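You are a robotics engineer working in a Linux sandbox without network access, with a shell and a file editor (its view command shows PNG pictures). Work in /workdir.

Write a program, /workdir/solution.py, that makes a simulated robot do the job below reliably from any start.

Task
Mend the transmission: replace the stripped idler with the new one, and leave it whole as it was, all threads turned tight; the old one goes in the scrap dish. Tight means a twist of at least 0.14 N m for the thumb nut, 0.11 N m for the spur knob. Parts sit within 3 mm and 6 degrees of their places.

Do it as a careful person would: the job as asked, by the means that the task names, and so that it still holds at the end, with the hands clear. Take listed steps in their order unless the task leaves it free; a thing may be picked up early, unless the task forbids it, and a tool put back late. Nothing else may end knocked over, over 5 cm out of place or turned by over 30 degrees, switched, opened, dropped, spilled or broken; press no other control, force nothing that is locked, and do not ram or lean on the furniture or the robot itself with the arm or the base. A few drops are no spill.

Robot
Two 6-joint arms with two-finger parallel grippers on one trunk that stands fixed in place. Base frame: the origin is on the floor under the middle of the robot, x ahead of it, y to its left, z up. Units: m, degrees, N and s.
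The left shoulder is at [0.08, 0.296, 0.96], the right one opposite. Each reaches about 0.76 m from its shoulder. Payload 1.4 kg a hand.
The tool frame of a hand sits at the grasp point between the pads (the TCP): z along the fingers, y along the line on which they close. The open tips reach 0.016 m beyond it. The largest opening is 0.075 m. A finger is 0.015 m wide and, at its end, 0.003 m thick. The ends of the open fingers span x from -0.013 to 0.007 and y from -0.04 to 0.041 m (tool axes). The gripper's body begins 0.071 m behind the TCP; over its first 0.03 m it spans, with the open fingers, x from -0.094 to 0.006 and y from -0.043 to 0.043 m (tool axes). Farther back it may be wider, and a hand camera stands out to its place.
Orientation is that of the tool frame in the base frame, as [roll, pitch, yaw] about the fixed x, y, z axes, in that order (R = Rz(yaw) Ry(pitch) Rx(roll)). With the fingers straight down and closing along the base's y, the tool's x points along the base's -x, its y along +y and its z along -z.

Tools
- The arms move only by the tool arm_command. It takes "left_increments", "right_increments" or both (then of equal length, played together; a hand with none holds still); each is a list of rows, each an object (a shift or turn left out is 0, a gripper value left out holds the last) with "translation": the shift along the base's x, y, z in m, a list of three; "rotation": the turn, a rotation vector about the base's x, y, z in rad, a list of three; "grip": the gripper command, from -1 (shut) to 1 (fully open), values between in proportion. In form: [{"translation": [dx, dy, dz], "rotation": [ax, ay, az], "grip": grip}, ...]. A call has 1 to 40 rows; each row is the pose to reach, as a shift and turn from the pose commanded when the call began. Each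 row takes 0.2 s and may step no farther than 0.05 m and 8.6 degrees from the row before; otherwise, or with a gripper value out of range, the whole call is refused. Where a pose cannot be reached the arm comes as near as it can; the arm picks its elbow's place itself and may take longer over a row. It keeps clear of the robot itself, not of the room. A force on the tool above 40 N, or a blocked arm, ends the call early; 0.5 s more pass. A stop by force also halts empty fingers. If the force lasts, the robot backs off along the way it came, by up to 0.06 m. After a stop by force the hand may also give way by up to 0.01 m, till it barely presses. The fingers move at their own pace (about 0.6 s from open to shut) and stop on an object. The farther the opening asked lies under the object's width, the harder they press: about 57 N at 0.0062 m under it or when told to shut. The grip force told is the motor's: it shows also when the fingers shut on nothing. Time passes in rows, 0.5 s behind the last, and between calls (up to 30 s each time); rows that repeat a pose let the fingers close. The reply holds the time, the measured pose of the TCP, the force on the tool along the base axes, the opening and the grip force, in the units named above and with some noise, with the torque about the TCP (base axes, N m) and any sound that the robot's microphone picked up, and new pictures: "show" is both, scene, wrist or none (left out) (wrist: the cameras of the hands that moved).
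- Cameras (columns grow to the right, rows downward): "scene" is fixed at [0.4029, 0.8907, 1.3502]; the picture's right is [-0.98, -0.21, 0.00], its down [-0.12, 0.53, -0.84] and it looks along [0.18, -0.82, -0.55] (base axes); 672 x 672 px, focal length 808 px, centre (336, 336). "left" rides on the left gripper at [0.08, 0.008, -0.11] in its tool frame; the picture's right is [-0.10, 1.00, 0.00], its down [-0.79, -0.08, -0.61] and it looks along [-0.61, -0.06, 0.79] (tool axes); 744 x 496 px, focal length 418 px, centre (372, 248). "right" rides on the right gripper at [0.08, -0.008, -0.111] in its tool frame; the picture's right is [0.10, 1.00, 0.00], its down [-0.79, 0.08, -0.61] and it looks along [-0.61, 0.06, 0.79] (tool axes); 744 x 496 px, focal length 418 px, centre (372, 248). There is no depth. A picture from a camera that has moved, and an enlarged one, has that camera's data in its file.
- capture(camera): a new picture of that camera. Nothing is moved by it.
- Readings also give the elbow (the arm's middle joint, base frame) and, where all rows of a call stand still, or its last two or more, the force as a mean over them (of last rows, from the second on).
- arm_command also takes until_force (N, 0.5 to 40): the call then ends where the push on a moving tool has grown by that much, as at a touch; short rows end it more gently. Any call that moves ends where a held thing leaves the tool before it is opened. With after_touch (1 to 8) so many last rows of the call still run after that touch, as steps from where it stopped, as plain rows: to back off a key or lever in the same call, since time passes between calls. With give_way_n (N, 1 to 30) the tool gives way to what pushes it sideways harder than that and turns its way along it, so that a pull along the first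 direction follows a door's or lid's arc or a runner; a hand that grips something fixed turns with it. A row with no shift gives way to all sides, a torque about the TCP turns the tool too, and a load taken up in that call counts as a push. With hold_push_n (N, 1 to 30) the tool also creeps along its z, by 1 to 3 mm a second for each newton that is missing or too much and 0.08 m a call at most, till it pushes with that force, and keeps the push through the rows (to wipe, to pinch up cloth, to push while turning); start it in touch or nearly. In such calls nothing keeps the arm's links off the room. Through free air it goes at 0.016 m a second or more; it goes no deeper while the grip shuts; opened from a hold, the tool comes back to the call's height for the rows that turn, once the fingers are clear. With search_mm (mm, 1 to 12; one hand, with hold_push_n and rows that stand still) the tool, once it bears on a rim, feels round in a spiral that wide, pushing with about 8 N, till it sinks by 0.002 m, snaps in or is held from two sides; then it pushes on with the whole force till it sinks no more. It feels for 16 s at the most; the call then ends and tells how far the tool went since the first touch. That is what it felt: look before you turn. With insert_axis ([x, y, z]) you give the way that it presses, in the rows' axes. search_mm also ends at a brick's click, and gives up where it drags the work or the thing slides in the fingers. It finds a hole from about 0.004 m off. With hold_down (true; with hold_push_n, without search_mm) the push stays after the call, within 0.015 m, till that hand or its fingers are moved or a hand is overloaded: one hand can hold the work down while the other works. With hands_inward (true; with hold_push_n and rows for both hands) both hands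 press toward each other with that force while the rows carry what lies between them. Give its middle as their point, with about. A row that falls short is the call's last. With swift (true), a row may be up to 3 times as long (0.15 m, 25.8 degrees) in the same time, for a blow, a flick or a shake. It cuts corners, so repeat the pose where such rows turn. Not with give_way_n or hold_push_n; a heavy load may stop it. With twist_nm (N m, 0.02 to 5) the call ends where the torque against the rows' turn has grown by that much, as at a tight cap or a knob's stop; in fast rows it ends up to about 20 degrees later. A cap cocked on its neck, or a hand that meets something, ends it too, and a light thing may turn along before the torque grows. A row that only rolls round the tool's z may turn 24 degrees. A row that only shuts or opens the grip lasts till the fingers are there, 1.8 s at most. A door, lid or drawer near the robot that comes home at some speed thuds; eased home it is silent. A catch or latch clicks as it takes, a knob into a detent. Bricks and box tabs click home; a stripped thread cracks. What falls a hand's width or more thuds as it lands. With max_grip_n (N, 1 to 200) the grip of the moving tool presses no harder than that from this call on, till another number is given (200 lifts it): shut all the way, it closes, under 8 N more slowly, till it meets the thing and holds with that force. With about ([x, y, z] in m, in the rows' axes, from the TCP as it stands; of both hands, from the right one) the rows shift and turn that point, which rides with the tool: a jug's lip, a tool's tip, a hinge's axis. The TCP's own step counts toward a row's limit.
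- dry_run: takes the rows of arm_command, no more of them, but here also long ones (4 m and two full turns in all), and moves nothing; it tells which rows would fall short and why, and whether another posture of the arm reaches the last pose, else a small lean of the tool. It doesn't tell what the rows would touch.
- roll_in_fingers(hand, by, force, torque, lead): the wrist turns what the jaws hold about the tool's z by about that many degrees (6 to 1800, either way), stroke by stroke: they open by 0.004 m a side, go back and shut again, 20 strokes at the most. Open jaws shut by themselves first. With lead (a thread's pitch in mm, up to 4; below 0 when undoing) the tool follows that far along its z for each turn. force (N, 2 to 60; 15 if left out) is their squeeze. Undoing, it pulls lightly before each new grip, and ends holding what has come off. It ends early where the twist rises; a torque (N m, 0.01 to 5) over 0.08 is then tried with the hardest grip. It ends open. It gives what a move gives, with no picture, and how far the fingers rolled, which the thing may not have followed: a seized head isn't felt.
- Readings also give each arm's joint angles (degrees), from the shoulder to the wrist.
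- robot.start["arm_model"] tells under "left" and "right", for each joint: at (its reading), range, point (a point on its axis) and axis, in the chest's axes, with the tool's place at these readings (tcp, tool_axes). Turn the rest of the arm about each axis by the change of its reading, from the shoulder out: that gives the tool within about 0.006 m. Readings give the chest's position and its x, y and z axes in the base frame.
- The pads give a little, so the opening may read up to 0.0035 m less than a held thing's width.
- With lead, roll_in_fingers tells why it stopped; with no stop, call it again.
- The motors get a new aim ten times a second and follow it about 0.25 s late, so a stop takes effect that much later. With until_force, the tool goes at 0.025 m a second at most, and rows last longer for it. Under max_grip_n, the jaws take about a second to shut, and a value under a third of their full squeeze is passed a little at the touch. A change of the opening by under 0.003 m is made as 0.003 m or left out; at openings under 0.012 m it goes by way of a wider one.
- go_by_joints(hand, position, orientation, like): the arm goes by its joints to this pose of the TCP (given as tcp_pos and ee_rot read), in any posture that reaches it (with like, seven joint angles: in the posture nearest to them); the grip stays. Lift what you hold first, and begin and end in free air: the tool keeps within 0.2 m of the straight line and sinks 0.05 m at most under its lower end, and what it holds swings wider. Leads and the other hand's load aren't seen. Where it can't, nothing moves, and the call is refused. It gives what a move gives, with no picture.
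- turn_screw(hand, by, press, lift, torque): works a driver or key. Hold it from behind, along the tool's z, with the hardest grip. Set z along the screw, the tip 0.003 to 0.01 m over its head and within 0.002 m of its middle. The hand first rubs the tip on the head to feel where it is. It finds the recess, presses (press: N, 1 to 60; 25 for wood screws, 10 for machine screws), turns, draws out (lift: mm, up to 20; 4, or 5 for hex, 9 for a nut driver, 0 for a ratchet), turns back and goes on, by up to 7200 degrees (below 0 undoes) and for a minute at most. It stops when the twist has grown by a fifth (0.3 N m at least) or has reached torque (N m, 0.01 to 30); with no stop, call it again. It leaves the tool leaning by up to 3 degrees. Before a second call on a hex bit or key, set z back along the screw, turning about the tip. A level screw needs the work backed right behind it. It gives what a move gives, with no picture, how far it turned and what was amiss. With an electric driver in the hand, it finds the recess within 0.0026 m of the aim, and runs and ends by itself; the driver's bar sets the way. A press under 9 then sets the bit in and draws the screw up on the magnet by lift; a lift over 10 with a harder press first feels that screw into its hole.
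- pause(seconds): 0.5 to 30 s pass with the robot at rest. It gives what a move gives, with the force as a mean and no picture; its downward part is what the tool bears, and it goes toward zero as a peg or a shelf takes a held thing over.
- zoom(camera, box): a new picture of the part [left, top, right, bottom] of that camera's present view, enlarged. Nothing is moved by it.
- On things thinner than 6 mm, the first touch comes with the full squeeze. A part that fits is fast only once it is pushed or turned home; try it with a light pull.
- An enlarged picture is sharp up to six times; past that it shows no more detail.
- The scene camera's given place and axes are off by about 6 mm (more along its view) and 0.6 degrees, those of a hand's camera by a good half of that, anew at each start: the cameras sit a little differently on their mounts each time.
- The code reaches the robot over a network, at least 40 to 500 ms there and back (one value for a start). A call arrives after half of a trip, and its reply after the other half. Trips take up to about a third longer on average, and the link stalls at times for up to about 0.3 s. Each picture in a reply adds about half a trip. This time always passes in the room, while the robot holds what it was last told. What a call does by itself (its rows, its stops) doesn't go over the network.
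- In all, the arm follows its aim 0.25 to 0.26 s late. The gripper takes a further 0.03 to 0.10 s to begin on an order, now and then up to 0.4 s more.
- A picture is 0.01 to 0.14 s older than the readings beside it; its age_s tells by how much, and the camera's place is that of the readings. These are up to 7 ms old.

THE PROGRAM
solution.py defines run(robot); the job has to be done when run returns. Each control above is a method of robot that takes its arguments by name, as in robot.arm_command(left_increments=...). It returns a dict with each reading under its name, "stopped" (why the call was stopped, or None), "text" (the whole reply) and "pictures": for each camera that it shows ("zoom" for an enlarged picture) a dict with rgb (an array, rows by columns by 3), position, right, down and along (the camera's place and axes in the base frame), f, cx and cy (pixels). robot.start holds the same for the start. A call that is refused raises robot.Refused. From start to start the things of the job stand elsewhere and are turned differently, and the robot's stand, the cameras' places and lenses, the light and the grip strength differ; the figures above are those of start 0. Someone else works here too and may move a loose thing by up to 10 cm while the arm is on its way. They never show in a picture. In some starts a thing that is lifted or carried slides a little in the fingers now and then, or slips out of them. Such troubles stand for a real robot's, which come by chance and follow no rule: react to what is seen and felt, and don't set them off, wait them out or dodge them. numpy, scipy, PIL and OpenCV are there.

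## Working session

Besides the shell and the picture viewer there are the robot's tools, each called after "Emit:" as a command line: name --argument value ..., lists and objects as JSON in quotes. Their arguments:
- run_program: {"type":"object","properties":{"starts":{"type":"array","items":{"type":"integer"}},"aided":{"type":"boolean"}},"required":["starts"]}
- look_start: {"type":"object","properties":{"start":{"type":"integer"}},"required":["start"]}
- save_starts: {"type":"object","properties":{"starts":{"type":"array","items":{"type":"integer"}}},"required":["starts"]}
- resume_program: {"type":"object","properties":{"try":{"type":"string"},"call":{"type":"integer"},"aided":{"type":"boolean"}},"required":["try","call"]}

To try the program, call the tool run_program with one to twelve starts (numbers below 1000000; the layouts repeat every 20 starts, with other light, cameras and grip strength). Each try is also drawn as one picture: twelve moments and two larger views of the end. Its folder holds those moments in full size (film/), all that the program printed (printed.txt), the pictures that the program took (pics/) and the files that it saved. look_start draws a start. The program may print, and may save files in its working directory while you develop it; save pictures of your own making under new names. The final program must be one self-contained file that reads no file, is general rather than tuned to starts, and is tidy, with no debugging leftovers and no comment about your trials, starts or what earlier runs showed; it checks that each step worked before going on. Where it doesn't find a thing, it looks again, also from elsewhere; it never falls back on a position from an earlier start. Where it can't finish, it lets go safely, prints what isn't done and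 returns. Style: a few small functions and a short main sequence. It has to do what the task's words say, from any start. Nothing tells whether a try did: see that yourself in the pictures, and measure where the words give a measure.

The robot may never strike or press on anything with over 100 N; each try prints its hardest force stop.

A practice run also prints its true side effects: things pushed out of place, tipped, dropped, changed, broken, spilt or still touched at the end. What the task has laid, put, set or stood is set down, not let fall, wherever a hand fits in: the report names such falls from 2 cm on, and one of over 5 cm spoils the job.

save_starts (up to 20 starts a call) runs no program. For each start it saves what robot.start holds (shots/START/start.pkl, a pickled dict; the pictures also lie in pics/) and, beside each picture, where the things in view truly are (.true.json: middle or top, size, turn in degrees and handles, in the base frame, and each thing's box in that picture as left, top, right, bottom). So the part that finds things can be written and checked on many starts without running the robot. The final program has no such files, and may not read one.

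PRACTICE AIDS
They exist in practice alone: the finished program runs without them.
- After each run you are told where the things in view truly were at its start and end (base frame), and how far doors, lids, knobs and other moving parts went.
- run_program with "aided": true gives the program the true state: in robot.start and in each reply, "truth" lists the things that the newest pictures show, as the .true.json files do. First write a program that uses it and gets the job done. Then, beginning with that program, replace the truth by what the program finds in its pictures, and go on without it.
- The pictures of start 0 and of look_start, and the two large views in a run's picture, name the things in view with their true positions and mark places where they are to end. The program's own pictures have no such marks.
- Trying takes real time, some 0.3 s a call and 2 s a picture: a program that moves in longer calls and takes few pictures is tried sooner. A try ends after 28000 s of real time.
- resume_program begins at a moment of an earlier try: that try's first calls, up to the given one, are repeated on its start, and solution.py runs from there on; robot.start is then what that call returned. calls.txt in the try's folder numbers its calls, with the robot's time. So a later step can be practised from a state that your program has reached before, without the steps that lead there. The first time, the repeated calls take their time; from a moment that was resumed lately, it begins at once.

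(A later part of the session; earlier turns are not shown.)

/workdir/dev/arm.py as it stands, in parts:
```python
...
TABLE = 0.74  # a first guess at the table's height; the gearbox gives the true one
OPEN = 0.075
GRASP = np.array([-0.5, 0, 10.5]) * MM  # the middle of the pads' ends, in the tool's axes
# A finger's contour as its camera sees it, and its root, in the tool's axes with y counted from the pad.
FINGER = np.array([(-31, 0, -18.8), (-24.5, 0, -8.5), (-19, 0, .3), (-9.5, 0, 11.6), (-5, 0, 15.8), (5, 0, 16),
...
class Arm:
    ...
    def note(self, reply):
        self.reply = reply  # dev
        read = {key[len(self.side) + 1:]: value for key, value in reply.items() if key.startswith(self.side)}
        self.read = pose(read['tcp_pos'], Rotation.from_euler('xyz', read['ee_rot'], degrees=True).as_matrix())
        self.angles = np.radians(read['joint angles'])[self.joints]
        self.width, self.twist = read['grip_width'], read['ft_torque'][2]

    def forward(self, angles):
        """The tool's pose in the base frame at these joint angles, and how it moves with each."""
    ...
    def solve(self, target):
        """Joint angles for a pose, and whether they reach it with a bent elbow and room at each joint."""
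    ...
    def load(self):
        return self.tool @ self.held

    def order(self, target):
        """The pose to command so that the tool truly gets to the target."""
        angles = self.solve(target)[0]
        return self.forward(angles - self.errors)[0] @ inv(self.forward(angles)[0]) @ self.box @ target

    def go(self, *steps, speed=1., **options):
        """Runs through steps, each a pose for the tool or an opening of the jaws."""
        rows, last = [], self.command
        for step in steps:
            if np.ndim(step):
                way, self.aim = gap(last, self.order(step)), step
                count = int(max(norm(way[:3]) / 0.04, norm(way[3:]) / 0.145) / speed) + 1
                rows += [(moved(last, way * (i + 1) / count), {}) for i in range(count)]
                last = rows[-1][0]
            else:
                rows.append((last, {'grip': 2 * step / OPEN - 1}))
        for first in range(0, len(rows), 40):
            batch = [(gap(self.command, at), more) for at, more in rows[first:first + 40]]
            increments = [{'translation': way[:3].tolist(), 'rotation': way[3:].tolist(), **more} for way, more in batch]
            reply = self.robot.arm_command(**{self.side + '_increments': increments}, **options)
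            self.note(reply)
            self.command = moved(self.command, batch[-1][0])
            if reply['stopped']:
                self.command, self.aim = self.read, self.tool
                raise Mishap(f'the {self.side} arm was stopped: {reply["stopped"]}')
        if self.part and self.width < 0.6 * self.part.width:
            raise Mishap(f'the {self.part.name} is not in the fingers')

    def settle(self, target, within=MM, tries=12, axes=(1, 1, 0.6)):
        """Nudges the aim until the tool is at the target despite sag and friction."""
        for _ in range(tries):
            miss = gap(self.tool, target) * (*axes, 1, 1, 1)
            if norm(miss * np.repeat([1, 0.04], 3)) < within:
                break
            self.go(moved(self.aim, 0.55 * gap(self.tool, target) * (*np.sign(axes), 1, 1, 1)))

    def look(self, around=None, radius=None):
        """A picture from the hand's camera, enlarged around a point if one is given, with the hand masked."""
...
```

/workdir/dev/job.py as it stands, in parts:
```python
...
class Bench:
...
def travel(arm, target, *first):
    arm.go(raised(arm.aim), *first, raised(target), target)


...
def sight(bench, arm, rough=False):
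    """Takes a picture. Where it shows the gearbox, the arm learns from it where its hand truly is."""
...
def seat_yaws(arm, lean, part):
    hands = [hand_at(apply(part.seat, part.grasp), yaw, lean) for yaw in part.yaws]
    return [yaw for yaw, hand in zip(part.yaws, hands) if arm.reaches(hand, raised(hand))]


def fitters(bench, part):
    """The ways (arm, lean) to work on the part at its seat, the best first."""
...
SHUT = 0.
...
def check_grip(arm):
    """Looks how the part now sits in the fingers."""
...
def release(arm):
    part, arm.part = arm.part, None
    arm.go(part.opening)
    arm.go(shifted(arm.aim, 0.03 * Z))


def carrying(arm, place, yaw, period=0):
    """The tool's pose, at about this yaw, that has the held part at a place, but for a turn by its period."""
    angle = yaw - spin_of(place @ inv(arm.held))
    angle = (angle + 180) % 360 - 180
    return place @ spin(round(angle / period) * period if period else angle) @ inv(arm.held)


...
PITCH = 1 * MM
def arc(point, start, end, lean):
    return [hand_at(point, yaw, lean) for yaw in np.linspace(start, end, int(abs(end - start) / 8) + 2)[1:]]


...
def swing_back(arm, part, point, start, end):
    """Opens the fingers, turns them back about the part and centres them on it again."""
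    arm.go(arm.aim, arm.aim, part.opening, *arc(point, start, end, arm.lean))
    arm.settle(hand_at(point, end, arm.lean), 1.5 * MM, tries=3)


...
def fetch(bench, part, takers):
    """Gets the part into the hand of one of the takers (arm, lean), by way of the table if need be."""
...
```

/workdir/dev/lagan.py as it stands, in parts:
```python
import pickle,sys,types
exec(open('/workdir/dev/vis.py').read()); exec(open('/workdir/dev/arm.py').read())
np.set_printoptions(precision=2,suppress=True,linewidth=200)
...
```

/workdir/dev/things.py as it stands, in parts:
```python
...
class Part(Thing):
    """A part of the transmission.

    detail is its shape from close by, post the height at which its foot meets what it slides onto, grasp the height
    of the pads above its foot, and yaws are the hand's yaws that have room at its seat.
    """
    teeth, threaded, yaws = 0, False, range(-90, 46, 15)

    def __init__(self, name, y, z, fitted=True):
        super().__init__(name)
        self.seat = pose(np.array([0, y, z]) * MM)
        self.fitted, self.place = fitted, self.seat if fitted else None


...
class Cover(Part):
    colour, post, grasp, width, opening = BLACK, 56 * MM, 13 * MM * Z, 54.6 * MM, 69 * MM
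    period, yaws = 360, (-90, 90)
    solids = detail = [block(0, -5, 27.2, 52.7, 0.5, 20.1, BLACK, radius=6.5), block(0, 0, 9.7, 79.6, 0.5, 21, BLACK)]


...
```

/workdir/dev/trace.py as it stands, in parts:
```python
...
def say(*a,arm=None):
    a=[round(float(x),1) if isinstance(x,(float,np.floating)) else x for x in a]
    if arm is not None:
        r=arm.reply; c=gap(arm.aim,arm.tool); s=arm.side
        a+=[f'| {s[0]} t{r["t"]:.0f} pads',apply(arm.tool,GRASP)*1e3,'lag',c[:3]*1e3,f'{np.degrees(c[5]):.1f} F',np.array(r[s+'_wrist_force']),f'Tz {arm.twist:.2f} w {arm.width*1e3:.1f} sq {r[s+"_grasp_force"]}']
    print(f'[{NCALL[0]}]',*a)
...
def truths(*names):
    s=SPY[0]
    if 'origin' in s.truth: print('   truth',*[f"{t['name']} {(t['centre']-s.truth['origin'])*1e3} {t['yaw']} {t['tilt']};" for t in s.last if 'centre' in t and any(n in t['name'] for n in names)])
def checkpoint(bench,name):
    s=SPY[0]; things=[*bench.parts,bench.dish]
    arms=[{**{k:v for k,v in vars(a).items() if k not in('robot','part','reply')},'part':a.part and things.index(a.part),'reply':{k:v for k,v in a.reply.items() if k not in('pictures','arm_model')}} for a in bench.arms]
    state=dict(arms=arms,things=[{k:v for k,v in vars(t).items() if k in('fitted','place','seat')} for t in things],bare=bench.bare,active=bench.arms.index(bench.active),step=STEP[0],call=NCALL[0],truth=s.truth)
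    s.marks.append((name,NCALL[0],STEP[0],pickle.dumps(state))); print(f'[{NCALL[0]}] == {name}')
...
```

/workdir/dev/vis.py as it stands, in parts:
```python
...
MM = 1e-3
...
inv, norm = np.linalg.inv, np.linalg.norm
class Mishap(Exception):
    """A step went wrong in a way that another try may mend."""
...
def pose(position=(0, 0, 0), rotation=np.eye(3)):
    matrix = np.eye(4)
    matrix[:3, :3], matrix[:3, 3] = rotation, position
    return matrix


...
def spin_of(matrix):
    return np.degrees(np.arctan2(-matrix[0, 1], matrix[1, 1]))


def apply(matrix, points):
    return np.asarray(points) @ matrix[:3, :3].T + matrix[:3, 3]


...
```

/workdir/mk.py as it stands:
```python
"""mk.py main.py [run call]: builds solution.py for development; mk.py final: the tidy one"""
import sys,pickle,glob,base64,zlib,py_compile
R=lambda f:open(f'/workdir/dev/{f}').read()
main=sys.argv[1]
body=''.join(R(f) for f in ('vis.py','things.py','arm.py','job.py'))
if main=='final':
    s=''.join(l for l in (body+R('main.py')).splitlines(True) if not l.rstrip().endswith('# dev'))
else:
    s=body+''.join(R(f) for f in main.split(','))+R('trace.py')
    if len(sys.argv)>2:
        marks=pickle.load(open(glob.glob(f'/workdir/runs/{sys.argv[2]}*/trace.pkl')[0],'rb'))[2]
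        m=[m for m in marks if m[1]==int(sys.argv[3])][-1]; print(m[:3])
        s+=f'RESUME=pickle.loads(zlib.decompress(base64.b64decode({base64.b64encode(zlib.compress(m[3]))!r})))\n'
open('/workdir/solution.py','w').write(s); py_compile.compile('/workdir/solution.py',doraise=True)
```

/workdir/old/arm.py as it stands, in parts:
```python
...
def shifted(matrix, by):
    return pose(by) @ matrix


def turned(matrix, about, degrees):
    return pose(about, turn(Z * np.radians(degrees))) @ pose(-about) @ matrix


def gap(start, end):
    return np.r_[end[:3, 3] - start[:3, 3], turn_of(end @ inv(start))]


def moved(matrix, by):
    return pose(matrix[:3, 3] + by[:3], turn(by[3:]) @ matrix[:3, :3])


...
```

Emit:
resume_program --try "013_start2" --call 488 --aided true

```text
start 2: the program ran to its end; ended at 1288 s after 503 calls; force stops 0; side effects: idler gear is still touched; picture: runs/016_start2/film.png
truly, at the start (base frame, m): idler middle [0.333, -0.038, 0.749], turned -23.0 degrees; transmission cover middle [0.51, 0.102, 0.775], turned -90.0 degrees; spur gear middle [0.51, 0.132, 0.796], turned -90.0 degrees; thumb nut middle [0.51, 0.172, 0.793], turned -90.0 degrees; thumb nut middle [0.51, 0.032, 0.793], turned -90.0 degrees; spur knob middle [0.51, 0.132, 0.81], turned -90.0 degrees; gear scrap top [0.525, -0.21, 0.744], turned -91.0 degrees; scrap dish middle [0.525, -0.21, 0.752], turned -91.0 degrees
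truly, at the end (base frame, m): top gear middle [0.51, 0.132, 0.78], turned -90.0 degrees; output gear middle [0.51, 0.073, 0.771], turned -90.0 degrees; idler middle [0.51, 0.109, 0.772], turned -78.0 degrees; transmission cover middle [0.483, 0.314, 0.75], turned 0.0 degrees; spur gear middle [0.412, 0.095, 0.747], turned -45.0 degrees; thumb nut middle [0.393, 0.197, 0.747], turned -150.0 degrees; thumb nut middle [0.361, 0.135, 0.747], turned -120.0 degrees; spur knob middle [0.404, 0.152, 0.747], turned -146.0 degrees; stripped idler middle [0.534, -0.208, 0.753], turned -60.0 degrees; gear scrap top [0.525, -0.21, 0.744], turned -91.0 degrees; leaflet middle [0.761, 0.156, 0.873], turned -94.0 degrees; scrap dish middle [0.525, -0.21, 0.752], turned -91.0 degrees
.0     [ 0.2  6.9 37.7] 2.0     [ 0.2  7.7 35.5] 0.4
[845] peck 0 0 k 7 dt 12.2 [ 0.2  7.7 35.5]

[850] peck 0 0 k 0 dt 1.1 [-0.8  6.8 31.6]

[856] peck 1 0 k 0 dt 1.1 [ 0.5  8.3 31.9]
     [ 3.9  3.9 39.2] 3.8     [-3.1  6.  39.4] 4.1     [ 2.3  4.5 39. ] 2.9     [-3.   7.9 39.2] 4.9     [ 2.2  5.3 39.2] 4.0     [-0.   5.1 38.5] 2.9     [ 1.1  4.6 38.9] 2.3     [ 0.1  4.9 38.9] 2.5     [-0.6  6.1 37.3] 2.8     [-2.9  6.7 39.2] 5.3     [ 1.8  4.  39.4] 3.2     [-0.7  5.8 37.7] 2.4     [ 2.7  7.3 39.2] 3.8     [-3.7  7.7 39.3] 5.6     [ 4.4  3.7 39.8] 3.4     [-0.8  5.6 37.5] 2.9     [-0.7  6.6 34.4] 0.7
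[879] peck 0 -1.5 k 17 dt 27.9 [-0.7  6.6 34.4]
     [-2.3  7.9 39. ] 5.0     [-2.9  6.7 39.4] 4.8     [ 1.2  6.7 39.1] 2.6     [ 0.2  8.5 33.8] 0.6
[893] peck -1.5 0 k 4 dt 7.7 [ 0.2  8.5 33.8]
     [ 0.2  6.9 37.5] 2.6     [ 0.7  6.4 38. ] 4.4     [ 1.4  6.4 38.8] 2.9     [ 1.   7.7 37.8] 4.8     [ 2.2  4.3 39.1] 6.0     [-0.3  6.2 37.5] 5.7     [ 0.3  7.  37.4] 4.2     [-0.   7.1 29.5] 0.6
[913] peck 1.5 -1 k 8 dt 13.7 [-0.   7.1 29.5]
     [ 0.8  7.8 37.9] 2.4     [-0.4  8.  34.4] 0.6
[919] peck 0 1.5 k 2 dt 4.3 [-0.4  8.  34.4]
     [-3.6  5.4 39.2] 2.8     [-3.2  5.8 39.1] 5.0     [ 0.1  3.8 39. ] 2.7     [-1.2  5.  39.1] 1.1     [-3.   5.7 39.3] 3.1     [-0.1  4.1 39.4] 2.6     [-0.6  5.2 39.2] 3.2     [-1.2  5.5 39.3] 1.6     [-3.6  5.4 39.2] 4.6     [-4.1  6.2 39.4] 5.4     [-0.9  5.9 39.3] 3.6     [-2.1  5.2 39.2] 3.8     [-6.   6.9 39.4] 5.8     [ 1.7  4.8 39.1] 1.2     [-4.6  6.4 39. ] 4.8     [-1.4  4.2 39. ] 3.5     [-0.7  5.5 39.2] 3.5     [ 0.1  5.3 39.4] 1.5     [-5.4  6.9 39.3] 4.3     [-1.1  4.9 39.1] 3.6     [-1.   4.9 39.1] 2.9     [-1.1  4.4 39.1] 1.9     [-5.8  5.8 39.4] 4.9     [ 0.2  5.7 39.1] 3.5     [-5.4  6.9 39.3] 4.7     [-2.6  6.2 39.1] 3.3     [ 2.7  4.1 39.8] 3.3     [-4.1  5.  39.2] 4.7     [-0.2  5.4 39.4] 1.9     [-4.9  6.4 39.3] 6.1     [-0.8  4.  39.3] 1.6     [-0.3  3.6 39. ] 2.0     [-1.6  5.7 38.8] 0.7     [ 1.6  5.3 39.8] 2.2     [-8.3  7.5 39.2] 4.6     [-0.9  5.6 39.3] 4.0     [ 0.1  4.2 39.2] 2.7     [-1.2  4.  39.4] 3.8     [-2.4  5.8 39.1] 3.5     [-1.7  7.  39.2] 3.2
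[967] peck -2 -1.5 k None dt 64.0 [-1.7  7.  39.2]
[969] #3 n32 f1769 share 0.69 d [0.  0.2 0.2] [0.9 0.  0.9]
[969] in hand new idler [ 0.   0.5  0.2  0.9 -0.   5.2] err [0.8 2.1 1.4] yaw -78.0 tilt 1
[991]   lowered [-0.6  9.  21.8] | l t1288 pads [-0.4  5.2 39.9] lag [ 9.4 -4.2 15.6] -0.2 F [-2.3  0.8  5.8] Tz -0.02 w 13.4 sq 51.1
[991] == end
```

```bash
cd /workdir && cut -c1-420 runs/016_start2/printed.txt | grep -v '^$'
```

```text
[490] #0 n15 f418 share 0.99 d [ 0.8  0.2 -0. ] [ 0.  -0.1  0. ]
[491] #1 n32 f1790 share 0.86 d [-0.1  1.   2.6] [-0.   0.   0.5]
[491] in hand new idler [-0.1  1.   2.6 -0.1 -0.   9.1] err [-0.2  0.1 -0.2] yaw -83.0 tilt 0
[500] #2 n15 f418 share 1.00 d [-1.1 -0.7  0.2] [-0.  -0.  -0.1]
[515] drag 0 0 k 4 dt 3.8 [-0.3  8.5 32.9]
[524] drag 0 0 k 5 dt 4.6 [-0.4  6.5 35.5]
[569] drag 1 0 k None dt 30.7 [ 0.8  6.5 38.7]
[614] drag 0 -1.5 k None dt 31.0 [-0.5  5.2 38.6]
[626] drag -1.5 0 k 6 dt 5.4 [-1.1  6.1 30.1]
[672] drag 1.5 -1 k None dt 30.7 [ 1.4  5.2 38.6]
[700] drag 0 1.5 k 24 dt 19.3 [-2.6 11.1 25.4]
[737] drag -2 -1.5 k 28 dt 22.2 [-1.5  7.2 29.1]
[752] wiggle 0 0 k 13 dt 13.9 [-1.2  7.6 23.3]
[762] wiggle 0 0 k 6 dt 5.4 [-0.7  7.4 32.3]
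[770] wiggle 1 0 k 4 dt 3.8 [ 0.6  8.1 34.1]
[779] wiggle 0 -1.5 k 5 dt 4.5 [-0.8  6.3 34.1]
[791] wiggle -1.5 0 k 6 dt 6.0 [-0.5  7.5 24.1]
[807] wiggle 1.5 -1 k 12 dt 14.9 [-1.3  7.3 23.1]
[819] wiggle 0 1.5 k 3 dt 3.1 [ 0.3  8.9 35.2]
[831] wiggle -2 -1.5 k 6 dt 6.0 [-1.   6.3 26.2]
     [ 1.3  5.4 39.1] 1.7     [-0.6  5.  38.3] 2.9     [-0.2  7.  37.8] 2.8     [-0.   7.5 37.3] 2.2     [ 0.5  6.8 38. ] 1.0     [ 0.2  6.9 37.7] 2.0     [ 0.2  7.7 35.5] 0.4
[845] peck 0 0 k 7 dt 12.2 [ 0.2  7.7 35.5]
[850] peck 0 0 k 0 dt 1.1 [-0.8  6.8 31.6]
[856] peck 1 0 k 0 dt 1.1 [ 0.5  8.3 31.9]
     [ 3.9  3.9 39.2] 3.8     [-3.1  6.  39.4] 4.1     [ 2.3  4.5 39. ] 2.9     [-3.   7.9 39.2] 4.9     [ 2.2  5.3 39.2] 4.0     [-0.   5.1 38.5] 2.9     [ 1.1  4.6 38.9] 2.3     [ 0.1  4.9 38.9] 2.5     [-0.6  6.1 37.3] 2.8     [-2.9  6.7 39.2] 5.3     [ 1.8  4.  39.4] 3.2     [-0.7  5.8 37.7] 2.4     [ 2.7  7.3 39.2] 3.8     [-3.7  7.7 39.3] 5.6     [ 4.4  3.7 39.8] 3.4     [-0.8  5.6 37.5] 2.9     [-0.7  6.6 34.4
[879] peck 0 -1.5 k 17 dt 27.9 [-0.7  6.6 34.4]
     [-2.3  7.9 39. ] 5.0     [-2.9  6.7 39.4] 4.8     [ 1.2  6.7 39.1] 2.6     [ 0.2  8.5 33.8] 0.6
[893] peck -1.5 0 k 4 dt 7.7 [ 0.2  8.5 33.8]
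     [ 0.2  6.9 37.5] 2.6     [ 0.7  6.4 38. ] 4.4     [ 1.4  6.4 38.8] 2.9     [ 1.   7.7 37.8] 4.8     [ 2.2  4.3 39.1] 6.0     [-0.3  6.2 37.5] 5.7     [ 0.3  7.  37.4] 4.2     [-0.   7.1 29.5] 0.6
[913] peck 1.5 -1 k 8 dt 13.7 [-0.   7.1 29.5]
     [ 0.8  7.8 37.9] 2.4     [-0.4  8.  34.4] 0.6
[919] peck 0 1.5 k 2 dt 4.3 [-0.4  8.  34.4]
     [-3.6  5.4 39.2] 2.8     [-3.2  5.8 39.1] 5.0     [ 0.1  3.8 39. ] 2.7     [-1.2  5.  39.1] 1.1     [-3.   5.7 39.3] 3.1     [-0.1  4.1 39.4] 2.6     [-0.6  5.2 39.2] 3.2     [-1.2  5.5 39.3] 1.6     [-3.6  5.4 39.2] 4.6     [-4.1  6.2 39.4] 5.4     [-0.9  5.9 39.3] 3.6     [-2.1  5.2 39.2] 3.8     [-6.   6.9 39.4] 5.8     [ 1.7  4.8 39.1] 1.2     [-4.6  6.4 39. ] 4.8     [-1.4  4.2 39. ] 3.5     [-0.7  5.5 39.2
[967] peck -2 -1.5 k None dt 64.0 [-1.7  7.  39.2]
[969] #3 n32 f1769 share 0.69 d [0.  0.2 0.2] [0.9 0.  0.9]
[969] in hand new idler [ 0.   0.5  0.2  0.9 -0.   5.2] err [0.8 2.1 1.4] yaw -78.0 tilt 1
[991]   lowered [-0.6  9.  21.8] | l t1288 pads [-0.4  5.2 39.9] lag [ 9.4 -4.2 15.6] -0.2 F [-2.3  0.8  5.8] Tz -0.02 w 13.4 sq 51.1
[991] == end
```

```bash
cd /workdir && python3 - <<'E'
p='dev/arm.py'; s=open(p).read()
s=s.replace("self.width, self.twist = read['grip_width'], read['ft_torque'][2]","self.width, self.push, self.twist = read['grip_width'], read['wrist_force'][2], read['ft_torque'][2]")
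open(p,'w').write(s)
p='dev/things.py'; s=open(p).read()
s=s.replace("teeth, threaded, yaws = 0, False, range(-90, 46, 15)","teeth, threaded, rock, yaws = 0, False, 7, range(-90, 46, 15)")
s=s.replace("period, yaws = 360, (-90, 90)","period, rock, yaws = 360, 2, (-90, 90)")
open(p,'w').write(s)
open('dev/job.py','a').write('''

# ---------------------------------------------------------------- putting on

def rock(arm, aim):
    """Goes to an aim, turning the held part to and fro on the way so that friction lets it slide."""
    arm.go(*(turned(aim, arm.load[:3, 3], side * arm.part.rock) for side in (1, -1)), aim)


def feel_on(arm, hand, depth):
    """Presses the held part lightly on its post and feels about in a spiral until its foot is down to this height."""
    for k in range(60):
        turns, touching = k // 3, arm.push > 3
        offset = 0.55 * MM * np.sqrt(turns) * np.array([np.cos(2.4 * turns), np.sin(2.4 * turns), 0])
        step = gap(arm.tool, shifted(hand, offset)) * np.repeat([1 if touching else 0.5, 0.5], 3)
        step[2] = 0 if arm.push > 4.5 else -3 * MM
        if touching:
            rock(arm, moved(arm.aim, step))
        else:
            arm.go(moved(arm.aim, step))
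        say('  feel', k, arm.load[:3, 3] * 1e3, spin_of(arm.load), arm=arm)  # dev
        if arm.load[2, 3] < depth:
            return True
    return False


def slide_home(arm, free_aim):
    """Pushes the held part down its post until it goes no farther."""
    aim, heights = shifted(free_aim, Z * (arm.aim[2, 3] - free_aim[2, 3])), []
    while len(heights) < 3 or heights[-3] - heights[-1] > MM or arm.push < 5:
        aim = shifted(aim, -4 * MM * Z)
        rock(arm, aim)
        heights.append(arm.load[2, 3])
        say('  slide', arm.load[:3, 3] * 1e3, arm=arm)  # dev


def put_on(bench, part):
    arm = fetch(bench, part, fitters(bench, part))
    yaw = seat_yaws(arm, arm.lean, part)[-1 if part.threaded else 0]

    def over(height, aside=0.):
        return carrying(arm, pose((0, part.seat[1, 3] + aside, height)), yaw, part.period)
    travel(arm, over(0.085))
    sight(bench, arm)
    check_grip(arm)
    aside = -2.5 * MM if isinstance(part, Idler) else 0  # past the shaft
    arm.go(over(max(part.post + 0.012, 0.06), aside))
    arm.settle(over(max(part.post + 0.012, 0.06), aside), 1.5 * MM)
    arm.go(shifted(arm.aim, Z * (part.post + 5 * MM - arm.load[2, 3])), speed=0.1)
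    sight(bench, arm)
    arm.settle(over(part.post + 4 * MM))
    free_aim = arm.aim
    checkpoint(bench, 'over ' + part.name)  # dev
    if not feel_on(arm, over(part.post), part.post - 3 * MM):
        raise Mishap(f'the {part.name} did not find its post')
    slide_home(arm, free_aim)
    checkpoint(bench, 'on ' + part.name)  # dev
    if part.threaded:
        return
    arm.go(shifted(arm.aim, 8 * MM * Z))
    part.fitted, part.place = True, part.seat
    release(arm)
    sight(bench, arm)
    truths(part.name[-4:])  # dev
''')
E
cat > dev/x4.py <<'E'


def run(robot):
    bench = Bench(robot)
    knob, spur, near, far, cover, old, new = bench.parts
    for part in new, cover, near:
        put_on(bench, part)
    bench.left.look(apply(bench.left.load, 0.005 * Z), 0.03)
    truths('nut')
E
python3 mk.py x4.py 013_start2 488
```

```text
('holding new idler', 488, 0)
```

Emit:
resume_program --try "013_start2" --call 488 --aided true

```text
start 2: the program ran to its end; ended at 910 s after 119 calls; force stops 0; side effects: cover nut is still touched; picture: runs/017_start2/film.png
truly, at the start (base frame, m): idler middle [0.333, -0.038, 0.749], turned -23.0 degrees; transmission cover middle [0.51, 0.102, 0.775], turned -90.0 degrees; spur gear middle [0.51, 0.132, 0.796], turned -90.0 degrees; thumb nut middle [0.51, 0.172, 0.793], turned -90.0 degrees; thumb nut middle [0.51, 0.032, 0.793], turned -90.0 degrees; spur knob middle [0.51, 0.132, 0.81], turned -90.0 degrees; gear scrap top [0.525, -0.21, 0.744], turned -91.0 degrees; scrap dish middle [0.525, -0.21, 0.752], turned -91.0 degrees
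truly, at the end (base frame, m): top gear middle [0.51, 0.132, 0.78], turned -90.0 degrees; transmission cover middle [0.511, 0.102, 0.775], turned -90.0 degrees; spur gear middle [0.412, 0.095, 0.747], turned -45.0 degrees; thumb nut middle [0.51, 0.172, 0.799], turned -91.0 degrees; thumb nut middle [0.361, 0.135, 0.747], turned -120.0 degrees; spur knob middle [0.404, 0.152, 0.747], turned -146.0 degrees; stripped idler middle [0.534, -0.208, 0.753], turned -60.0 degrees; gear scrap top [0.525, -0.21, 0.744], turned -91.0 degrees; leaflet middle [0.761, 0.156, 0.873], turned -94.0 degrees; scrap dish middle [0.525, -0.21, 0.752], turned -91.0 degrees
]
[578] #9 n2 f2273 share 0.99 d [-0.4 -0.4  0. ] [-0.1 -0.1 -0. ]
[578] in hand left thumb nut [-0.4 -0.5  0.  -0.1 -0.1 -0. ] err [-1.1  0.5 -0.2] yaw -90.0 tilt 0
[583] #10 n20 f418 share 0.94 d [-0.6  0.5  0.2] [0.  0.4 0.1]
[590] == over left thumb nut
[591]   feel 0 [ 1.4 69.7 60.1] 134.8 | l t893 pads [ 1.9 70.3 69.6] lag [ 1.9  0.4 -1. ] -0.1 F [ 0.6 -1.2  1.1] Tz -0.06 w 18.3 sq 50.8
[592]   feel 1 [ 0.6 70.2 57.8] 134.7 | l t894 pads [ 1.1 70.8 67.2] lag [ 1.7  0.8 -0.4] -0.2 F [ 1.7 -1.1 -0.3] Tz 0.01 w 18.3 sq 51.3
[593]   feel 2 [ 1.  69.8 57.3] 134.7 | l t894 pads [ 1.6 70.5 66.7] lag [2.4 0.5 2.1] -0.2 F [-1.4 -0.1  0. ] Tz -0.02 w 18.3 sq 50.9
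[594]   feel 3 [ 2.1 69.7 57. ] 134.7 | l t895 pads [ 2.6 70.3 66.4] lag [4.1 0.2 4.8] -0.2 F [ 1.1 -0.8  0.8] Tz -0.03 w 18.3 sq 50.7
[595]   feel 4 [ 0.9 69.1 55.4] 134.6 | l t896 pads [ 1.5 69.8 64.9] lag [ 4.1 -0.7  6.2] -0.3 F [ 8.1 -2.1  1.8] Tz -0.03 w 18.3 sq 50.8
[596]   feel 5 [ 1.2 71.2 54.3] 134.8 | l t896 pads [ 1.7 71.8 63.8] lag [4.9 0.7 8.2] -0.2 F [ 1.4 -1.   6.1] Tz 0.04 w 18.3 sq 51.2
[597]   feel 6 [ 0.8 68.8 54.7] 134.9 | l t898 pads [ 1.3 69.4 64.1] lag [5.5 0.3 8.5] -0.1 F [-3.1  1.5  2.1] Tz -0.03 w 18.3 sq 51.0
[598]   feel 7 [ 1.4 70.1 55. ] 134.9 | l t899 pads [ 2.  70.8 64.4] lag [ 6.5  1.4 11.8] 0.0 F [ 5.4 -2.1  3.2] Tz 0.01 w 18.3 sq 51.0
[599]   feel 8 [ 0.4 68.4 54.2] 134.5 | l t900 pads [ 0.9 68.9 63.7] lag [ 6.6  0.4 14. ] -0.4 F [-4.2  2.3  4.4] Tz -0.08 w 18.3 sq 50.8
[600]   feel 9 [ 0.9 69.6 54.2] 134.6 | l t901 pads [ 1.4 70.2 63.7] lag [ 6.8 -0.8 17. ] -0.4 F [-3.4  2.1  4.9] Tz -0.08 w 18.3 sq 51.1
[601]   feel 10 [ 1.  69.8 53.9] 134.6 | l t903 pads [ 1.6 70.5 63.3] lag [ 7.1 -1.7 16.7] -0.5 F [-8.3  2.8  6. ] Tz -0.09 w 18.3 sq 50.7
[602]   feel 11 [ 1.7 71.1 54.7] 134.9 | l t904 pads [ 2.3 71.8 64.1] lag [ 8.2 -1.3 17.5] -0.3 F [ 4.1 -1.8  5.8] Tz 0.01 w 18.3 sq 51.6
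[603]   feel 12 [-1.2 71.2 51.2] 134.9 | l t906 pads [-0.7 71.9 60.6] lag [ 8.   0.2 14. ] -0.2 F [-4.9  2.4  2.5] Tz -0.02 w 18.3 sq 50.3
[604]   slide [-0.9 71.  51.1] | l t907 pads [-0.4 71.7 60.5] lag [-0.3  1.8 17.9] -0.7 F [-4.7  1.7  5.7] Tz -0.04 w 18.3 sq 51.7
[605]   slide [-0.6 70.1 51. ] | l t908 pads [-0.1 70.6 60.5] lag [-0.   0.8 21.8] -0.9 F [ 0.9 -0.5  7.8] Tz -0.06 w 18.3 sq 51.3
[606]   slide [-0.6 70.1 50.7] | l t910 pads [-0.1 70.6 60.2] lag [ 0.   0.8 25.5] -1.2 F [-1.   0.4  8.2] Tz -0.08 w 18.3 sq 50.5
[606] == on left thumb nut
   truth thumb nut [ 0. 70. 59.] -91.0 0;
```

```bash
cd /workdir && cut -c1-170 runs/017_start2/printed.txt | head -120
```

```text
[488] == holding new idler
[490] #0 n15 f418 share 0.99 d [0.9 0.2 0.3] [ 0.1 -0.1  0. ]
[491] #1 n32 f1790 share 0.86 d [-0.1  1.   2.6] [-0.   0.   0.5]
[491] in hand new idler [-0.1  1.   2.6 -0.1 -0.   9.1] err [ 0.1 -0.1  0.3] yaw -83.0 tilt 0
[500] #2 n15 f418 share 0.99 d [-1.  -0.9  0.3] [-0.  -0.1 -0.1]
[504] == over new idler
[505]   feel 0 [ 0.8  6.5 42.1] -51.2 | l t808 pads [ 0.8  3.  60.3] lag [ 3.7 -0.1  1.6] 0.2 F [ 1.6 -0.6  1.2] Tz 0.02 w 13.7 sq 51.0
[506]   feel 1 [-0.5  6.5 39.5] -51.3 | l t809 pads [-0.5  3.  57.7] lag [ 2.8 -0.3  2. ] 0.1 F [-0.5 -0.7  1.1] Tz 0.03 w 13.7 sq 51.2
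[507]   feel 2 [ 0.2  7.  38.6] -51.2 | l t810 pads [ 0.2  3.4 56.8] lag [ 3.2 -0.1  4. ] 0.0 F [-10.8   2.9   1.3] Tz -0.01 w 13.7 sq 50.8
[508]   feel 3 [ 0.4  6.8 39.2] -51.3 | l t810 pads [ 0.4  3.3 57.4] lag [ 3.7 -0.4  7.7] -0.1 F [ 5.3 -1.7  2.3] Tz -0.03 w 13.7 sq 51.4
[509]   feel 4 [ 0.3  6.3 38.8] -51.3 | l t811 pads [ 0.3  2.8 57. ] lag [ 4.  -1.2 10.3] -0.2 F [ 1.1 -1.5  4.3] Tz -0.03 w 13.7 sq 50.9
[510]   feel 5 [ 3.2  6.  39.2] -50.9 | l t812 pads [ 3.   2.6 57.5] lag [ 7.2 -2.3 13.7] 0.1 F [ 5.6 -2.6  5.6] Tz -0.05 w 13.7 sq 51.2
[511]   feel 6 [ 3.6  5.3 38.9] -51.5 | l t814 pads [ 3.4  1.9 57.2] lag [10.3 -3.  13.4] -0.4 F [ 3.4 -0.1  4.6] Tz 0.00 w 13.7 sq 51.3
[512]   feel 7 [ 1.7  4.4 39.2] -51.0 | l t815 pads [ 1.4  1.  57.5] lag [11.3 -4.6 13.7] -0.1 F [ 5.  -0.6  3.9] Tz -0.05 w 13.7 sq 51.4
[513]   feel 8 [ 1.5  5.7 38.6] -51.0 | l t816 pads [ 1.4  2.2 56.8] lag [12.4 -5.1 16. ] -0.1 F [-1.   0.5  3.7] Tz -0.07 w 13.7 sq 50.9
[514]   feel 9 [ 2.4  7.1 39.2] -51.4 | l t818 pads [ 2.2  3.6 57.4] lag [13.9 -5.6 19.6] -0.4 F [ 6.  -1.4  5.8] Tz -0.08 w 13.7 sq 50.9
[515]   feel 10 [ 1.7  7.  38.7] -51.4 | l t819 pads [ 1.6  3.6 56.9] lag [14.7 -6.1 19.1] -0.5 F [ 1.9 -1.6  7.5] Tz -0.03 w 13.7 sq 50.8
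[516]   feel 11 [ 1.4  7.9 38.6] -50.8 | l t821 pads [ 1.4  4.4 56.8] lag [15.4 -5.8 19.1] -0.1 F [ 4.2 -0.9  5.9] Tz -0.13 w 13.7 sq 50.7
[517]   feel 12 [-1.5  7.9 23.5] -51.6 | l t822 pads [-1.5  4.3 41.7] lag [14.9 -4.9  4. ] -0.8 F [ 4.2 -1.3  0.6] Tz -0.01 w 13.7 sq 50.6
[518]   slide [-0.4  7.5 22.2] | l t823 pads [-0.4  3.9 40.4] lag [2.5 1.1 6.6] -0.2 F [3.1 0.1 3.2] Tz -0.02 w 13.7 sq 50.8
[519]   slide [-0.4  6.9 22.4] | l t825 pads [-0.3  3.4 40.6] lag [ 2.6  0.6 10.8] 0.3 F [ 5.  -0.7  3.9] Tz -0.06 w 13.7 sq 51.1
[520]   slide [-0.8  6.6 21.3] | l t826 pads [-0.7  3.1 39.5] lag [ 2.1  0.3 13.7] -0.0 F [-7.3  3.2  5.3] Tz -0.07 w 13.7 sq 50.6
[520] == on new idler
[524] #3 n18 f418 share 0.93 d [-0.4 -0.1  0.6] [ 0.  -0.2  0. ]
   truth idler [ 0.  7. 31.] -83.0 0; stripped idler [  24. -310.   13.] -60.0 0;
[526] #4 n2 f448 share 1.00 d [ 1.2  2.2 -0.9] [0.1 0.6 0.4]
[526] seen cover [ 1.   2.3 -0.9  0.1  0.6  0.4] err [ 0.9  4.1 -0.4] yaw 0.0 tilt 0
[534] grip cover | l t840 pads [-25.7 216.3  11.2] lag [3.6 0.1 1.3] -0.0 F [-1.6 -0.5  0.1] Tz -0.01 w 54.5 sq 50.8
[535] == holding cover
[538] #5 n2 f427 share 0.83 d [-0.1  0.1  0.4] [ 0.8 -0.3  0.1]
[538] in hand cover [-0.   0.3  0.4  0.8 -0.3  0.1] err [-0.2 -0.9 -1.4] yaw -90.0 tilt 1
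[550] == over cover
[551]   feel 0 [-1.   0.4 55.9] 0.2 | l t854 pads [-0.9 -0.2 67.6] lag [ 2.3  1.2 -1.3] 0.2 F [-7.2  2.2 -0.1] Tz 0.02 w 54.5 sq 50.6
[552]   feel 1 [-0.9 -0.2 54.3] 0.1 | l t855 pads [-0.7 -0.8 66. ] lag [2.  0.7 0.2] 0.2 F [-2.2  1.   0.2] Tz 0.01 w 54.5 sq 51.3
[553]   feel 2 [ 0.1 -0.4 51. ] -0.1 | l t856 pads [ 0.1 -1.  62.7] lag [ 2.4  0.4 -0.2] 0.0 F [ 8.6 -2.1 -1.8] Tz 0.04 w 54.5 sq 50.9
[554]   slide [-0.6 -0.5 47.4] | l t857 pads [-0.5 -1.1 59.1] lag [2.4 0.5 0.3] -0.2 F [ 0.1  0.4 -0.5] Tz 0.00 w 54.5 sq 50.9
[555]   slide [-0.3 -0.5 44. ] | l t858 pads [-0.2 -1.1 55.7] lag [2.8 0.5 0.8] -0.0 F [ 0.3  0.4 -0.2] Tz -0.01 w 54.5 sq 50.8
[556]   slide [-1.  -0.5 39.7] | l t860 pads [-0.9 -1.1 51.5] lag [1.9 0.5 0.6] -0.0 F [ 1.  -0.6  0.1] Tz -0.01 w 54.5 sq 51.1
[557]   slide [-0.5 -0.2 35.5] | l t861 pads [-0.5 -0.8 47.2] lag [2.4 0.8 0.3] -0.1 F [ 3.7 -1.6 -0.2] Tz 0.01 w 54.5 sq 51.1
[558]   slide [-0.8  0.6 30.1] | l t862 pads [-0.7 -0.  41.8] lag [ 2.2  1.6 -1. ] 0.2 F [-5.4  1.5  0.1] Tz -0.07 w 54.5 sq 51.5
[559]   slide [-1.3 -0.8 25.4] | l t863 pads [-1.3 -1.4 37.1] lag [ 1.7  0.1 -1.7] -0.1 F [-8.8  3.8  0.1] Tz -0.03 w 54.5 sq 51.4
[560]   slide [-0.4 -0.6 24.6] | l t864 pads [-0.4 -1.2 36.3] lag [2.5 0.4 1.4] -0.1 F [-0.2 -0.4 -0.2] Tz -0.02 w 54.5 sq 50.8
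[561]   slide [-0.2  0.3 24.2] | l t865 pads [-0.1 -0.3 35.9] lag [2.8 1.3 5.1] 0.0 F [-6.7  3.2  2.6] Tz -0.06 w 54.5 sq 50.9
[562]   slide [ 0.2 -0.3 24.6] | l t867 pads [ 0.2 -0.8 36.4] lag [3.1 0.8 9.5] 0.1 F [ 4.6 -0.6  4.5] Tz -0.03 w 54.5 sq 51.0
[563]   slide [ 0.6  0.9 24.4] | l t868 pads [ 0.7  0.3 36.1] lag [ 3.5  1.9 13.3] 0.2 F [ 4.8 -1.8  5.3] Tz -0.01 w 54.5 sq 51.0
[563] == on cover
[567] #6 n20 f418 share 0.93 d [ 1.2  1.4 -0.8] [-0.3  0.7  0.3]
   truth transmission cover [ 1.  0. 35.] -90.0 0;
[569] #7 n2 f1922 share 0.98 d [-0.9  3.2  1.4] [0.1 0.1 0. ]
[569] seen left thumb nut [-0.9  3.2  1.4  0.1  0.1  0. ] err [-2.5  2.8  1.9] yaw -150.0 tilt 0
[574] grip left thumb nut | l t879 pads [-118.9   99.1   10.9] lag [ 3.  -1.   0.1] -0.0 F [ 0.2 -0.2  0.6] Tz -0.03 w 18.3 sq 51.0
[575] == holding left thumb nut
[577] #8 n20 f418 share 0.95 d [0.3 0.  0.3] [0.1 0.4 0. ]
[578] #9 n2 f2273 share 0.99 d [-0.4 -0.4  0. ] [-0.1 -0.1 -0. ]
[578] in hand left thumb nut [-0.4 -0.5  0.  -0.1 -0.1 -0. ] err [-1.1  0.5 -0.2] yaw -90.0 tilt 0
[583] #10 n20 f418 share 0.94 d [-0.6  0.5  0.2] [0.  0.4 0.1]
[590] == over left thumb nut
[591]   feel 0 [ 1.4 69.7 60.1] 134.8 | l t893 pads [ 1.9 70.3 69.6] lag [ 1.9  0.4 -1. ] -0.1 F [ 0.6 -1.2  1.1] Tz -0.06 w 18.3 sq 50.8
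[592]   feel 1 [ 0.6 70.2 57.8] 134.7 | l t894 pads [ 1.1 70.8 67.2] lag [ 1.7  0.8 -0.4] -0.2 F [ 1.7 -1.1 -0.3] Tz 0.01 w 18.3 sq 51.3
[593]   feel 2 [ 1.  69.8 57.3] 134.7 | l t894 pads [ 1.6 70.5 66.7] lag [2.4 0.5 2.1] -0.2 F [-1.4 -0.1  0. ] Tz -0.02 w 18.3 sq 50.9
[594]   feel 3 [ 2.1 69.7 57. ] 134.7 | l t895 pads [ 2.6 70.3 66.4] lag [4.1 0.2 4.8] -0.2 F [ 1.1 -0.8  0.8] Tz -0.03 w 18.3 sq 50.7
[595]   feel 4 [ 0.9 69.1 55.4] 134.6 | l t896 pads [ 1.5 69.8 64.9] lag [ 4.1 -0.7  6.2] -0.3 F [ 8.1 -2.1  1.8] Tz -0.03 w 18.3 sq 50.8
[596]   feel 5 [ 1.2 71.2 54.3] 134.8 | l t896 pads [ 1.7 71.8 63.8] lag [4.9 0.7 8.2] -0.2 F [ 1.4 -1.   6.1] Tz 0.04 w 18.3 sq 51.2
[597]   feel 6 [ 0.8 68.8 54.7] 134.9 | l t898 pads [ 1.3 69.4 64.1] lag [5.5 0.3 8.5] -0.1 F [-3.1  1.5  2.1] Tz -0.03 w 18.3 sq 51.0
[598]   feel 7 [ 1.4 70.1 55. ] 134.9 | l t899 pads [ 2.  70.8 64.4] lag [ 6.5  1.4 11.8] 0.0 F [ 5.4 -2.1  3.2] Tz 0.01 w 18.3 sq 51.0
[599]   feel 8 [ 0.4 68.4 54.2] 134.5 | l t900 pads [ 0.9 68.9 63.7] lag [ 6.6  0.4 14. ] -0.4 F [-4.2  2.3  4.4] Tz -0.08 w 18.3 sq 50.8
[600]   feel 9 [ 0.9 69.6 54.2] 134.6 | l t901 pads [ 1.4 70.2 63.7] lag [ 6.8 -0.8 17. ] -0.4 F [-3.4  2.1  4.9] Tz -0.08 w 18.3 sq 51.1
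[601]   feel 10 [ 1.  69.8 53.9] 134.6 | l t903 pads [ 1.6 70.5 63.3] lag [ 7.1 -1.7 16.7] -0.5 F [-8.3  2.8  6. ] Tz -0.09 w 18.3 sq 50.7
[602]   feel 11 [ 1.7 71.1 54.7] 134.9 | l t904 pads [ 2.3 71.8 64.1] lag [ 8.2 -1.3 17.5] -0.3 F [ 4.1 -1.8  5.8] Tz 0.01 w 18.3 sq 51.6
[603]   feel 12 [-1.2 71.2 51.2] 134.9 | l t906 pads [-0.7 71.9 60.6] lag [ 8.   0.2 14. ] -0.2 F [-4.9  2.4  2.5] Tz -0.02 w 18.3 sq 50.3
[604]   slide [-0.9 71.  51.1] | l t907 pads [-0.4 71.7 60.5] lag [-0.3  1.8 17.9] -0.7 F [-4.7  1.7  5.7] Tz -0.04 w 18.3 sq 51.7
[605]   slide [-0.6 70.1 51. ] | l t908 pads [-0.1 70.6 60.5] lag [-0.   0.8 21.8] -0.9 F [ 0.9 -0.5  7.8] Tz -0.06 w 18.3 sq 51.3
[606]   slide [-0.6 70.1 50.7] | l t910 pads [-0.1 70.6 60.2] lag [ 0.   0.8 25.5] -1.2 F [-1.   0.4  8.2] Tz -0.08 w 18.3 sq 50.5
[606] == on left thumb nut
   truth thumb nut [ 0. 70. 59.] -91.0 0;
```

```bash
cd /workdir && python3 - <<'E'
p='dev/arm.py'; s=open(p).read()
s=s.replace('''    def order(self, target):
        """The pose to command so that the tool truly gets to the target."""
        angles = self.solve(target)[0]
        return self.forward(angles - self.errors)[0] @ inv(self.forward(angles)[0]) @ self.box @ target

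    def go(self, *steps, speed=1., **options):''','''    def order(self, target, press):
        """The pose to command so that the tool truly gets to the target, and presses straight down there (N)."""
        angles = self.solve(target)[0]
        tool, rate = self.forward(angles)
        return self.forward(angles - self.errors - press * rate[2] / STIFFNESS)[0] @ inv(tool) @ self.box @ target

    def go(self, *steps, speed=1., press=0., **options):''')
s=s.replace("gap(last, self.order(step))","gap(last, self.order(step, press))")
s=s.replace("OPEN = 0.075\n","OPEN = 0.075\nSTIFFNESS = np.array([80, 80, 80, 30, 10, 10])  # of the joints, in N m per rad\n")
open(p,'w').write(s)
E
cat > dev/x5.py <<'E'


def run(robot):
    bench = Bench(robot)
    knob, spur, near, far, cover, old, new = bench.parts
    arm, part = bench.left, near
    yaws = seat_yaws(arm, arm.lean, part)
    first, last = yaws[-1], yaws[0]
    z = 0.052
    for k in range(22):
        point = np.array([0, 0.07, z]) + part.grasp
        if k == 0: point = apply(arm.tool, GRASP)
        path = arc(point, first, last, arm.lean)
        arm.go(*path[:-3], press=3)
        say('mid', arm=arm)
        arm.go(*path[-3:], press=3)
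        say('stroke', k, arm=arm)
        arm.look(point, 0.03)
        truths('nut')
        z = max(0.046, z - PITCH * 135 / 360)
        arm.part = None
        swing_back(arm, part, np.array([0, 0.07, z]) + part.grasp, last, first)
        arm.go(SHUT, max_grip_n=12)
        arm.part = part
        checkpoint(bench, 'gripped')
E
python3 mk.py x5.py 017_start2 606
```

```text
('on left thumb nut', 606, 0)
```

Emit:
resume_program --try "017_start2" --call 606 --aided true

```text
start 2: the program ran to its end; ended at 1193 s after 156 calls; force stops 0; side effects: cover nut is still touched; picture: runs/018_start2/film.png
truly, at the start (base frame, m): idler middle [0.333, -0.038, 0.749], turned -23.0 degrees; transmission cover middle [0.51, 0.102, 0.775], turned -90.0 degrees; spur gear middle [0.51, 0.132, 0.796], turned -90.0 degrees; thumb nut middle [0.51, 0.172, 0.793], turned -90.0 degrees; thumb nut middle [0.51, 0.032, 0.793], turned -90.0 degrees; spur knob middle [0.51, 0.132, 0.81], turned -90.0 degrees; gear scrap top [0.525, -0.21, 0.744], turned -91.0 degrees; scrap dish middle [0.525, -0.21, 0.752], turned -91.0 degrees
truly, at the end (base frame, m): top gear middle [0.51, 0.132, 0.78], turned -90.0 degrees; output gear middle [0.51, 0.073, 0.771], turned -90.0 degrees; idler middle [0.51, 0.109, 0.771], turned -83.0 degrees; transmission cover middle [0.51, 0.101, 0.775], turned -90.0 degrees; spur gear middle [0.412, 0.095, 0.747], turned -45.0 degrees; thumb nut middle [0.51, 0.172, 0.793], turned -148.0 degrees; thumb nut middle [0.361, 0.135, 0.747], turned -120.0 degrees; spur knob middle [0.404, 0.152, 0.747], turned -146.0 degrees; stripped idler middle [0.534, -0.208, 0.753], turned -60.0 degrees; gear scrap top [0.525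, -0.21, 0.744], turned -91.0 degrees; leaflet middle [0.761, 0.156, 0.873], turned -94.0 degrees; scrap dish middle [0.525, -0.21, 0.752], turned -91.0 degrees
  1.5 -2.9] 0.4 F [ 2.1 -3.  -1.2] Tz 0.08 w 19.2 sq 13.6
[700] stroke 13 | l t1081 pads [-0.2 71.3 54. ] lag [-0.2  1.2 -3.6] 0.4 F [ 5.4 -2.1  2.1] Tz 0.08 w 19.2 sq 14.1
   truth thumb nut [ 0. 70. 54.] -175.0 0;
[705] == gripped
[706] mid | l t1093 pads [-1.  71.9 54.2] lag [-1.   1.8 -3.1] 0.4 F [-3.3  0.8  2.2] Tz 0.11 w 19.0 sq 12.5
[707] stroke 14 | l t1094 pads [-0.4 72.  53.9] lag [-0.3  1.9 -3.3] -0.1 F [-1.5 -0.9  1.3] Tz 0.07 w 19.0 sq 13.0
   truth thumb nut [ 0. 70. 54.] 48.0 0;
[712] == gripped
[713] mid | l t1105 pads [-1.2 71.7 53.7] lag [-1.2  1.6 -3.2] 0.1 F [ 0.  -0.8  1.4] Tz 0.07 w 19.0 sq 13.6
[714] stroke 15 | l t1107 pads [-0.7 71.8 53.5] lag [-0.7  1.7 -3.3] 0.7 F [ 1.9 -0.7  0.5] Tz 0.14 w 19.0 sq 13.0
   truth thumb nut [ 0. 70. 53.] -81.0 0;
[719] == gripped
[720] mid | l t1118 pads [ 0.3 69.8 53.8] lag [ 0.3 -0.2 -2.7] 0.9 F [ 2.2 -1.6  2.4] Tz 0.13 w 19.2 sq 13.6
[721] stroke 16 | l t1120 pads [-1.  72.7 53.2] lag [-1.   2.6 -3.3] 0.9 F [-3.6  0.6  1.9] Tz 0.06 w 19.0 sq 13.1
   truth thumb nut [ 0. 70. 53.] -132.0 0;
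[726] == gripped
[727] mid | l t1131 pads [-0.  70.  53.4] lag [-0.  -0.1 -3.1] 0.9 F [-4.3  0.3  1.2] Tz 0.12 w 18.9 sq 12.8
[728] stroke 17 | l t1132 pads [-0.9 72.7 53. ] lag [-0.9  2.5 -3.4] 0.4 F [-7.3  1.   1.7] Tz 0.06 w 19.2 sq 13.4
   truth thumb nut [ 0. 70. 53.] -138.0 0;
[733] == gripped
[734] mid | l t1144 pads [-0.6 71.4 53.3] lag [-0.6  1.3 -3.2] 0.9 F [-4.2  0.6  1.1] Tz 0.20 w 19.0 sq 12.5
[735] stroke 18 | l t1145 pads [-1.5 71.8 53. ] lag [-1.4  1.6 -3.5] 0.9 F [-8.   0.6  0.6] Tz 0.09 w 19.5 sq 14.7
   truth thumb nut [ 0. 70. 53.] -147.0 0;
[740] == gripped
[741] mid | l t1157 pads [-1.3 72.3 53.3] lag [-1.3  2.2 -3.2] 0.8 F [-3.6  1.3  1.7] Tz 0.13 w 19.3 sq 13.7
[742] stroke 19 | l t1158 pads [-1.3 74.7 53.3] lag [-1.2  4.6 -3.1] 0.9 F [-0.9  0.2  2.4] Tz 0.09 w 19.6 sq 10.1
   truth thumb nut [ 0. 70. 53.] -149.0 0;
[748] == gripped
[749] mid | l t1171 pads [-0.3 69.2 53.3] lag [-0.3 -0.9 -3.2] 0.4 F [-7.3  0.7  1.3] Tz 0.11 w 19.3 sq 9.2
[750] stroke 20 | l t1172 pads [-0.9 72.7 53.1] lag [-0.9  2.6 -3.4] 0.8 F [-9.8  1.   1.8] Tz 0.13 w 19.5 sq 10.1
   truth thumb nut [ 0. 70. 53.] -149.0 0;
[755] == gripped
[756] mid | l t1183 pads [ 0.3 69.5 54.1] lag [ 0.4 -0.6 -2.4] 0.6 F [ 5.7 -1.7  0.6] Tz 0.10 w 19.3 sq 8.3
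[757] stroke 21 | l t1185 pads [-1.4 72.7 53. ] lag [-1.4  2.5 -3.5] 0.5 F [-9.   0.5  1.1] Tz 0.12 w 19.5 sq 9.4
   truth thumb nut [ 0. 70. 53.] -148.0 0;
[762] == gripped
```

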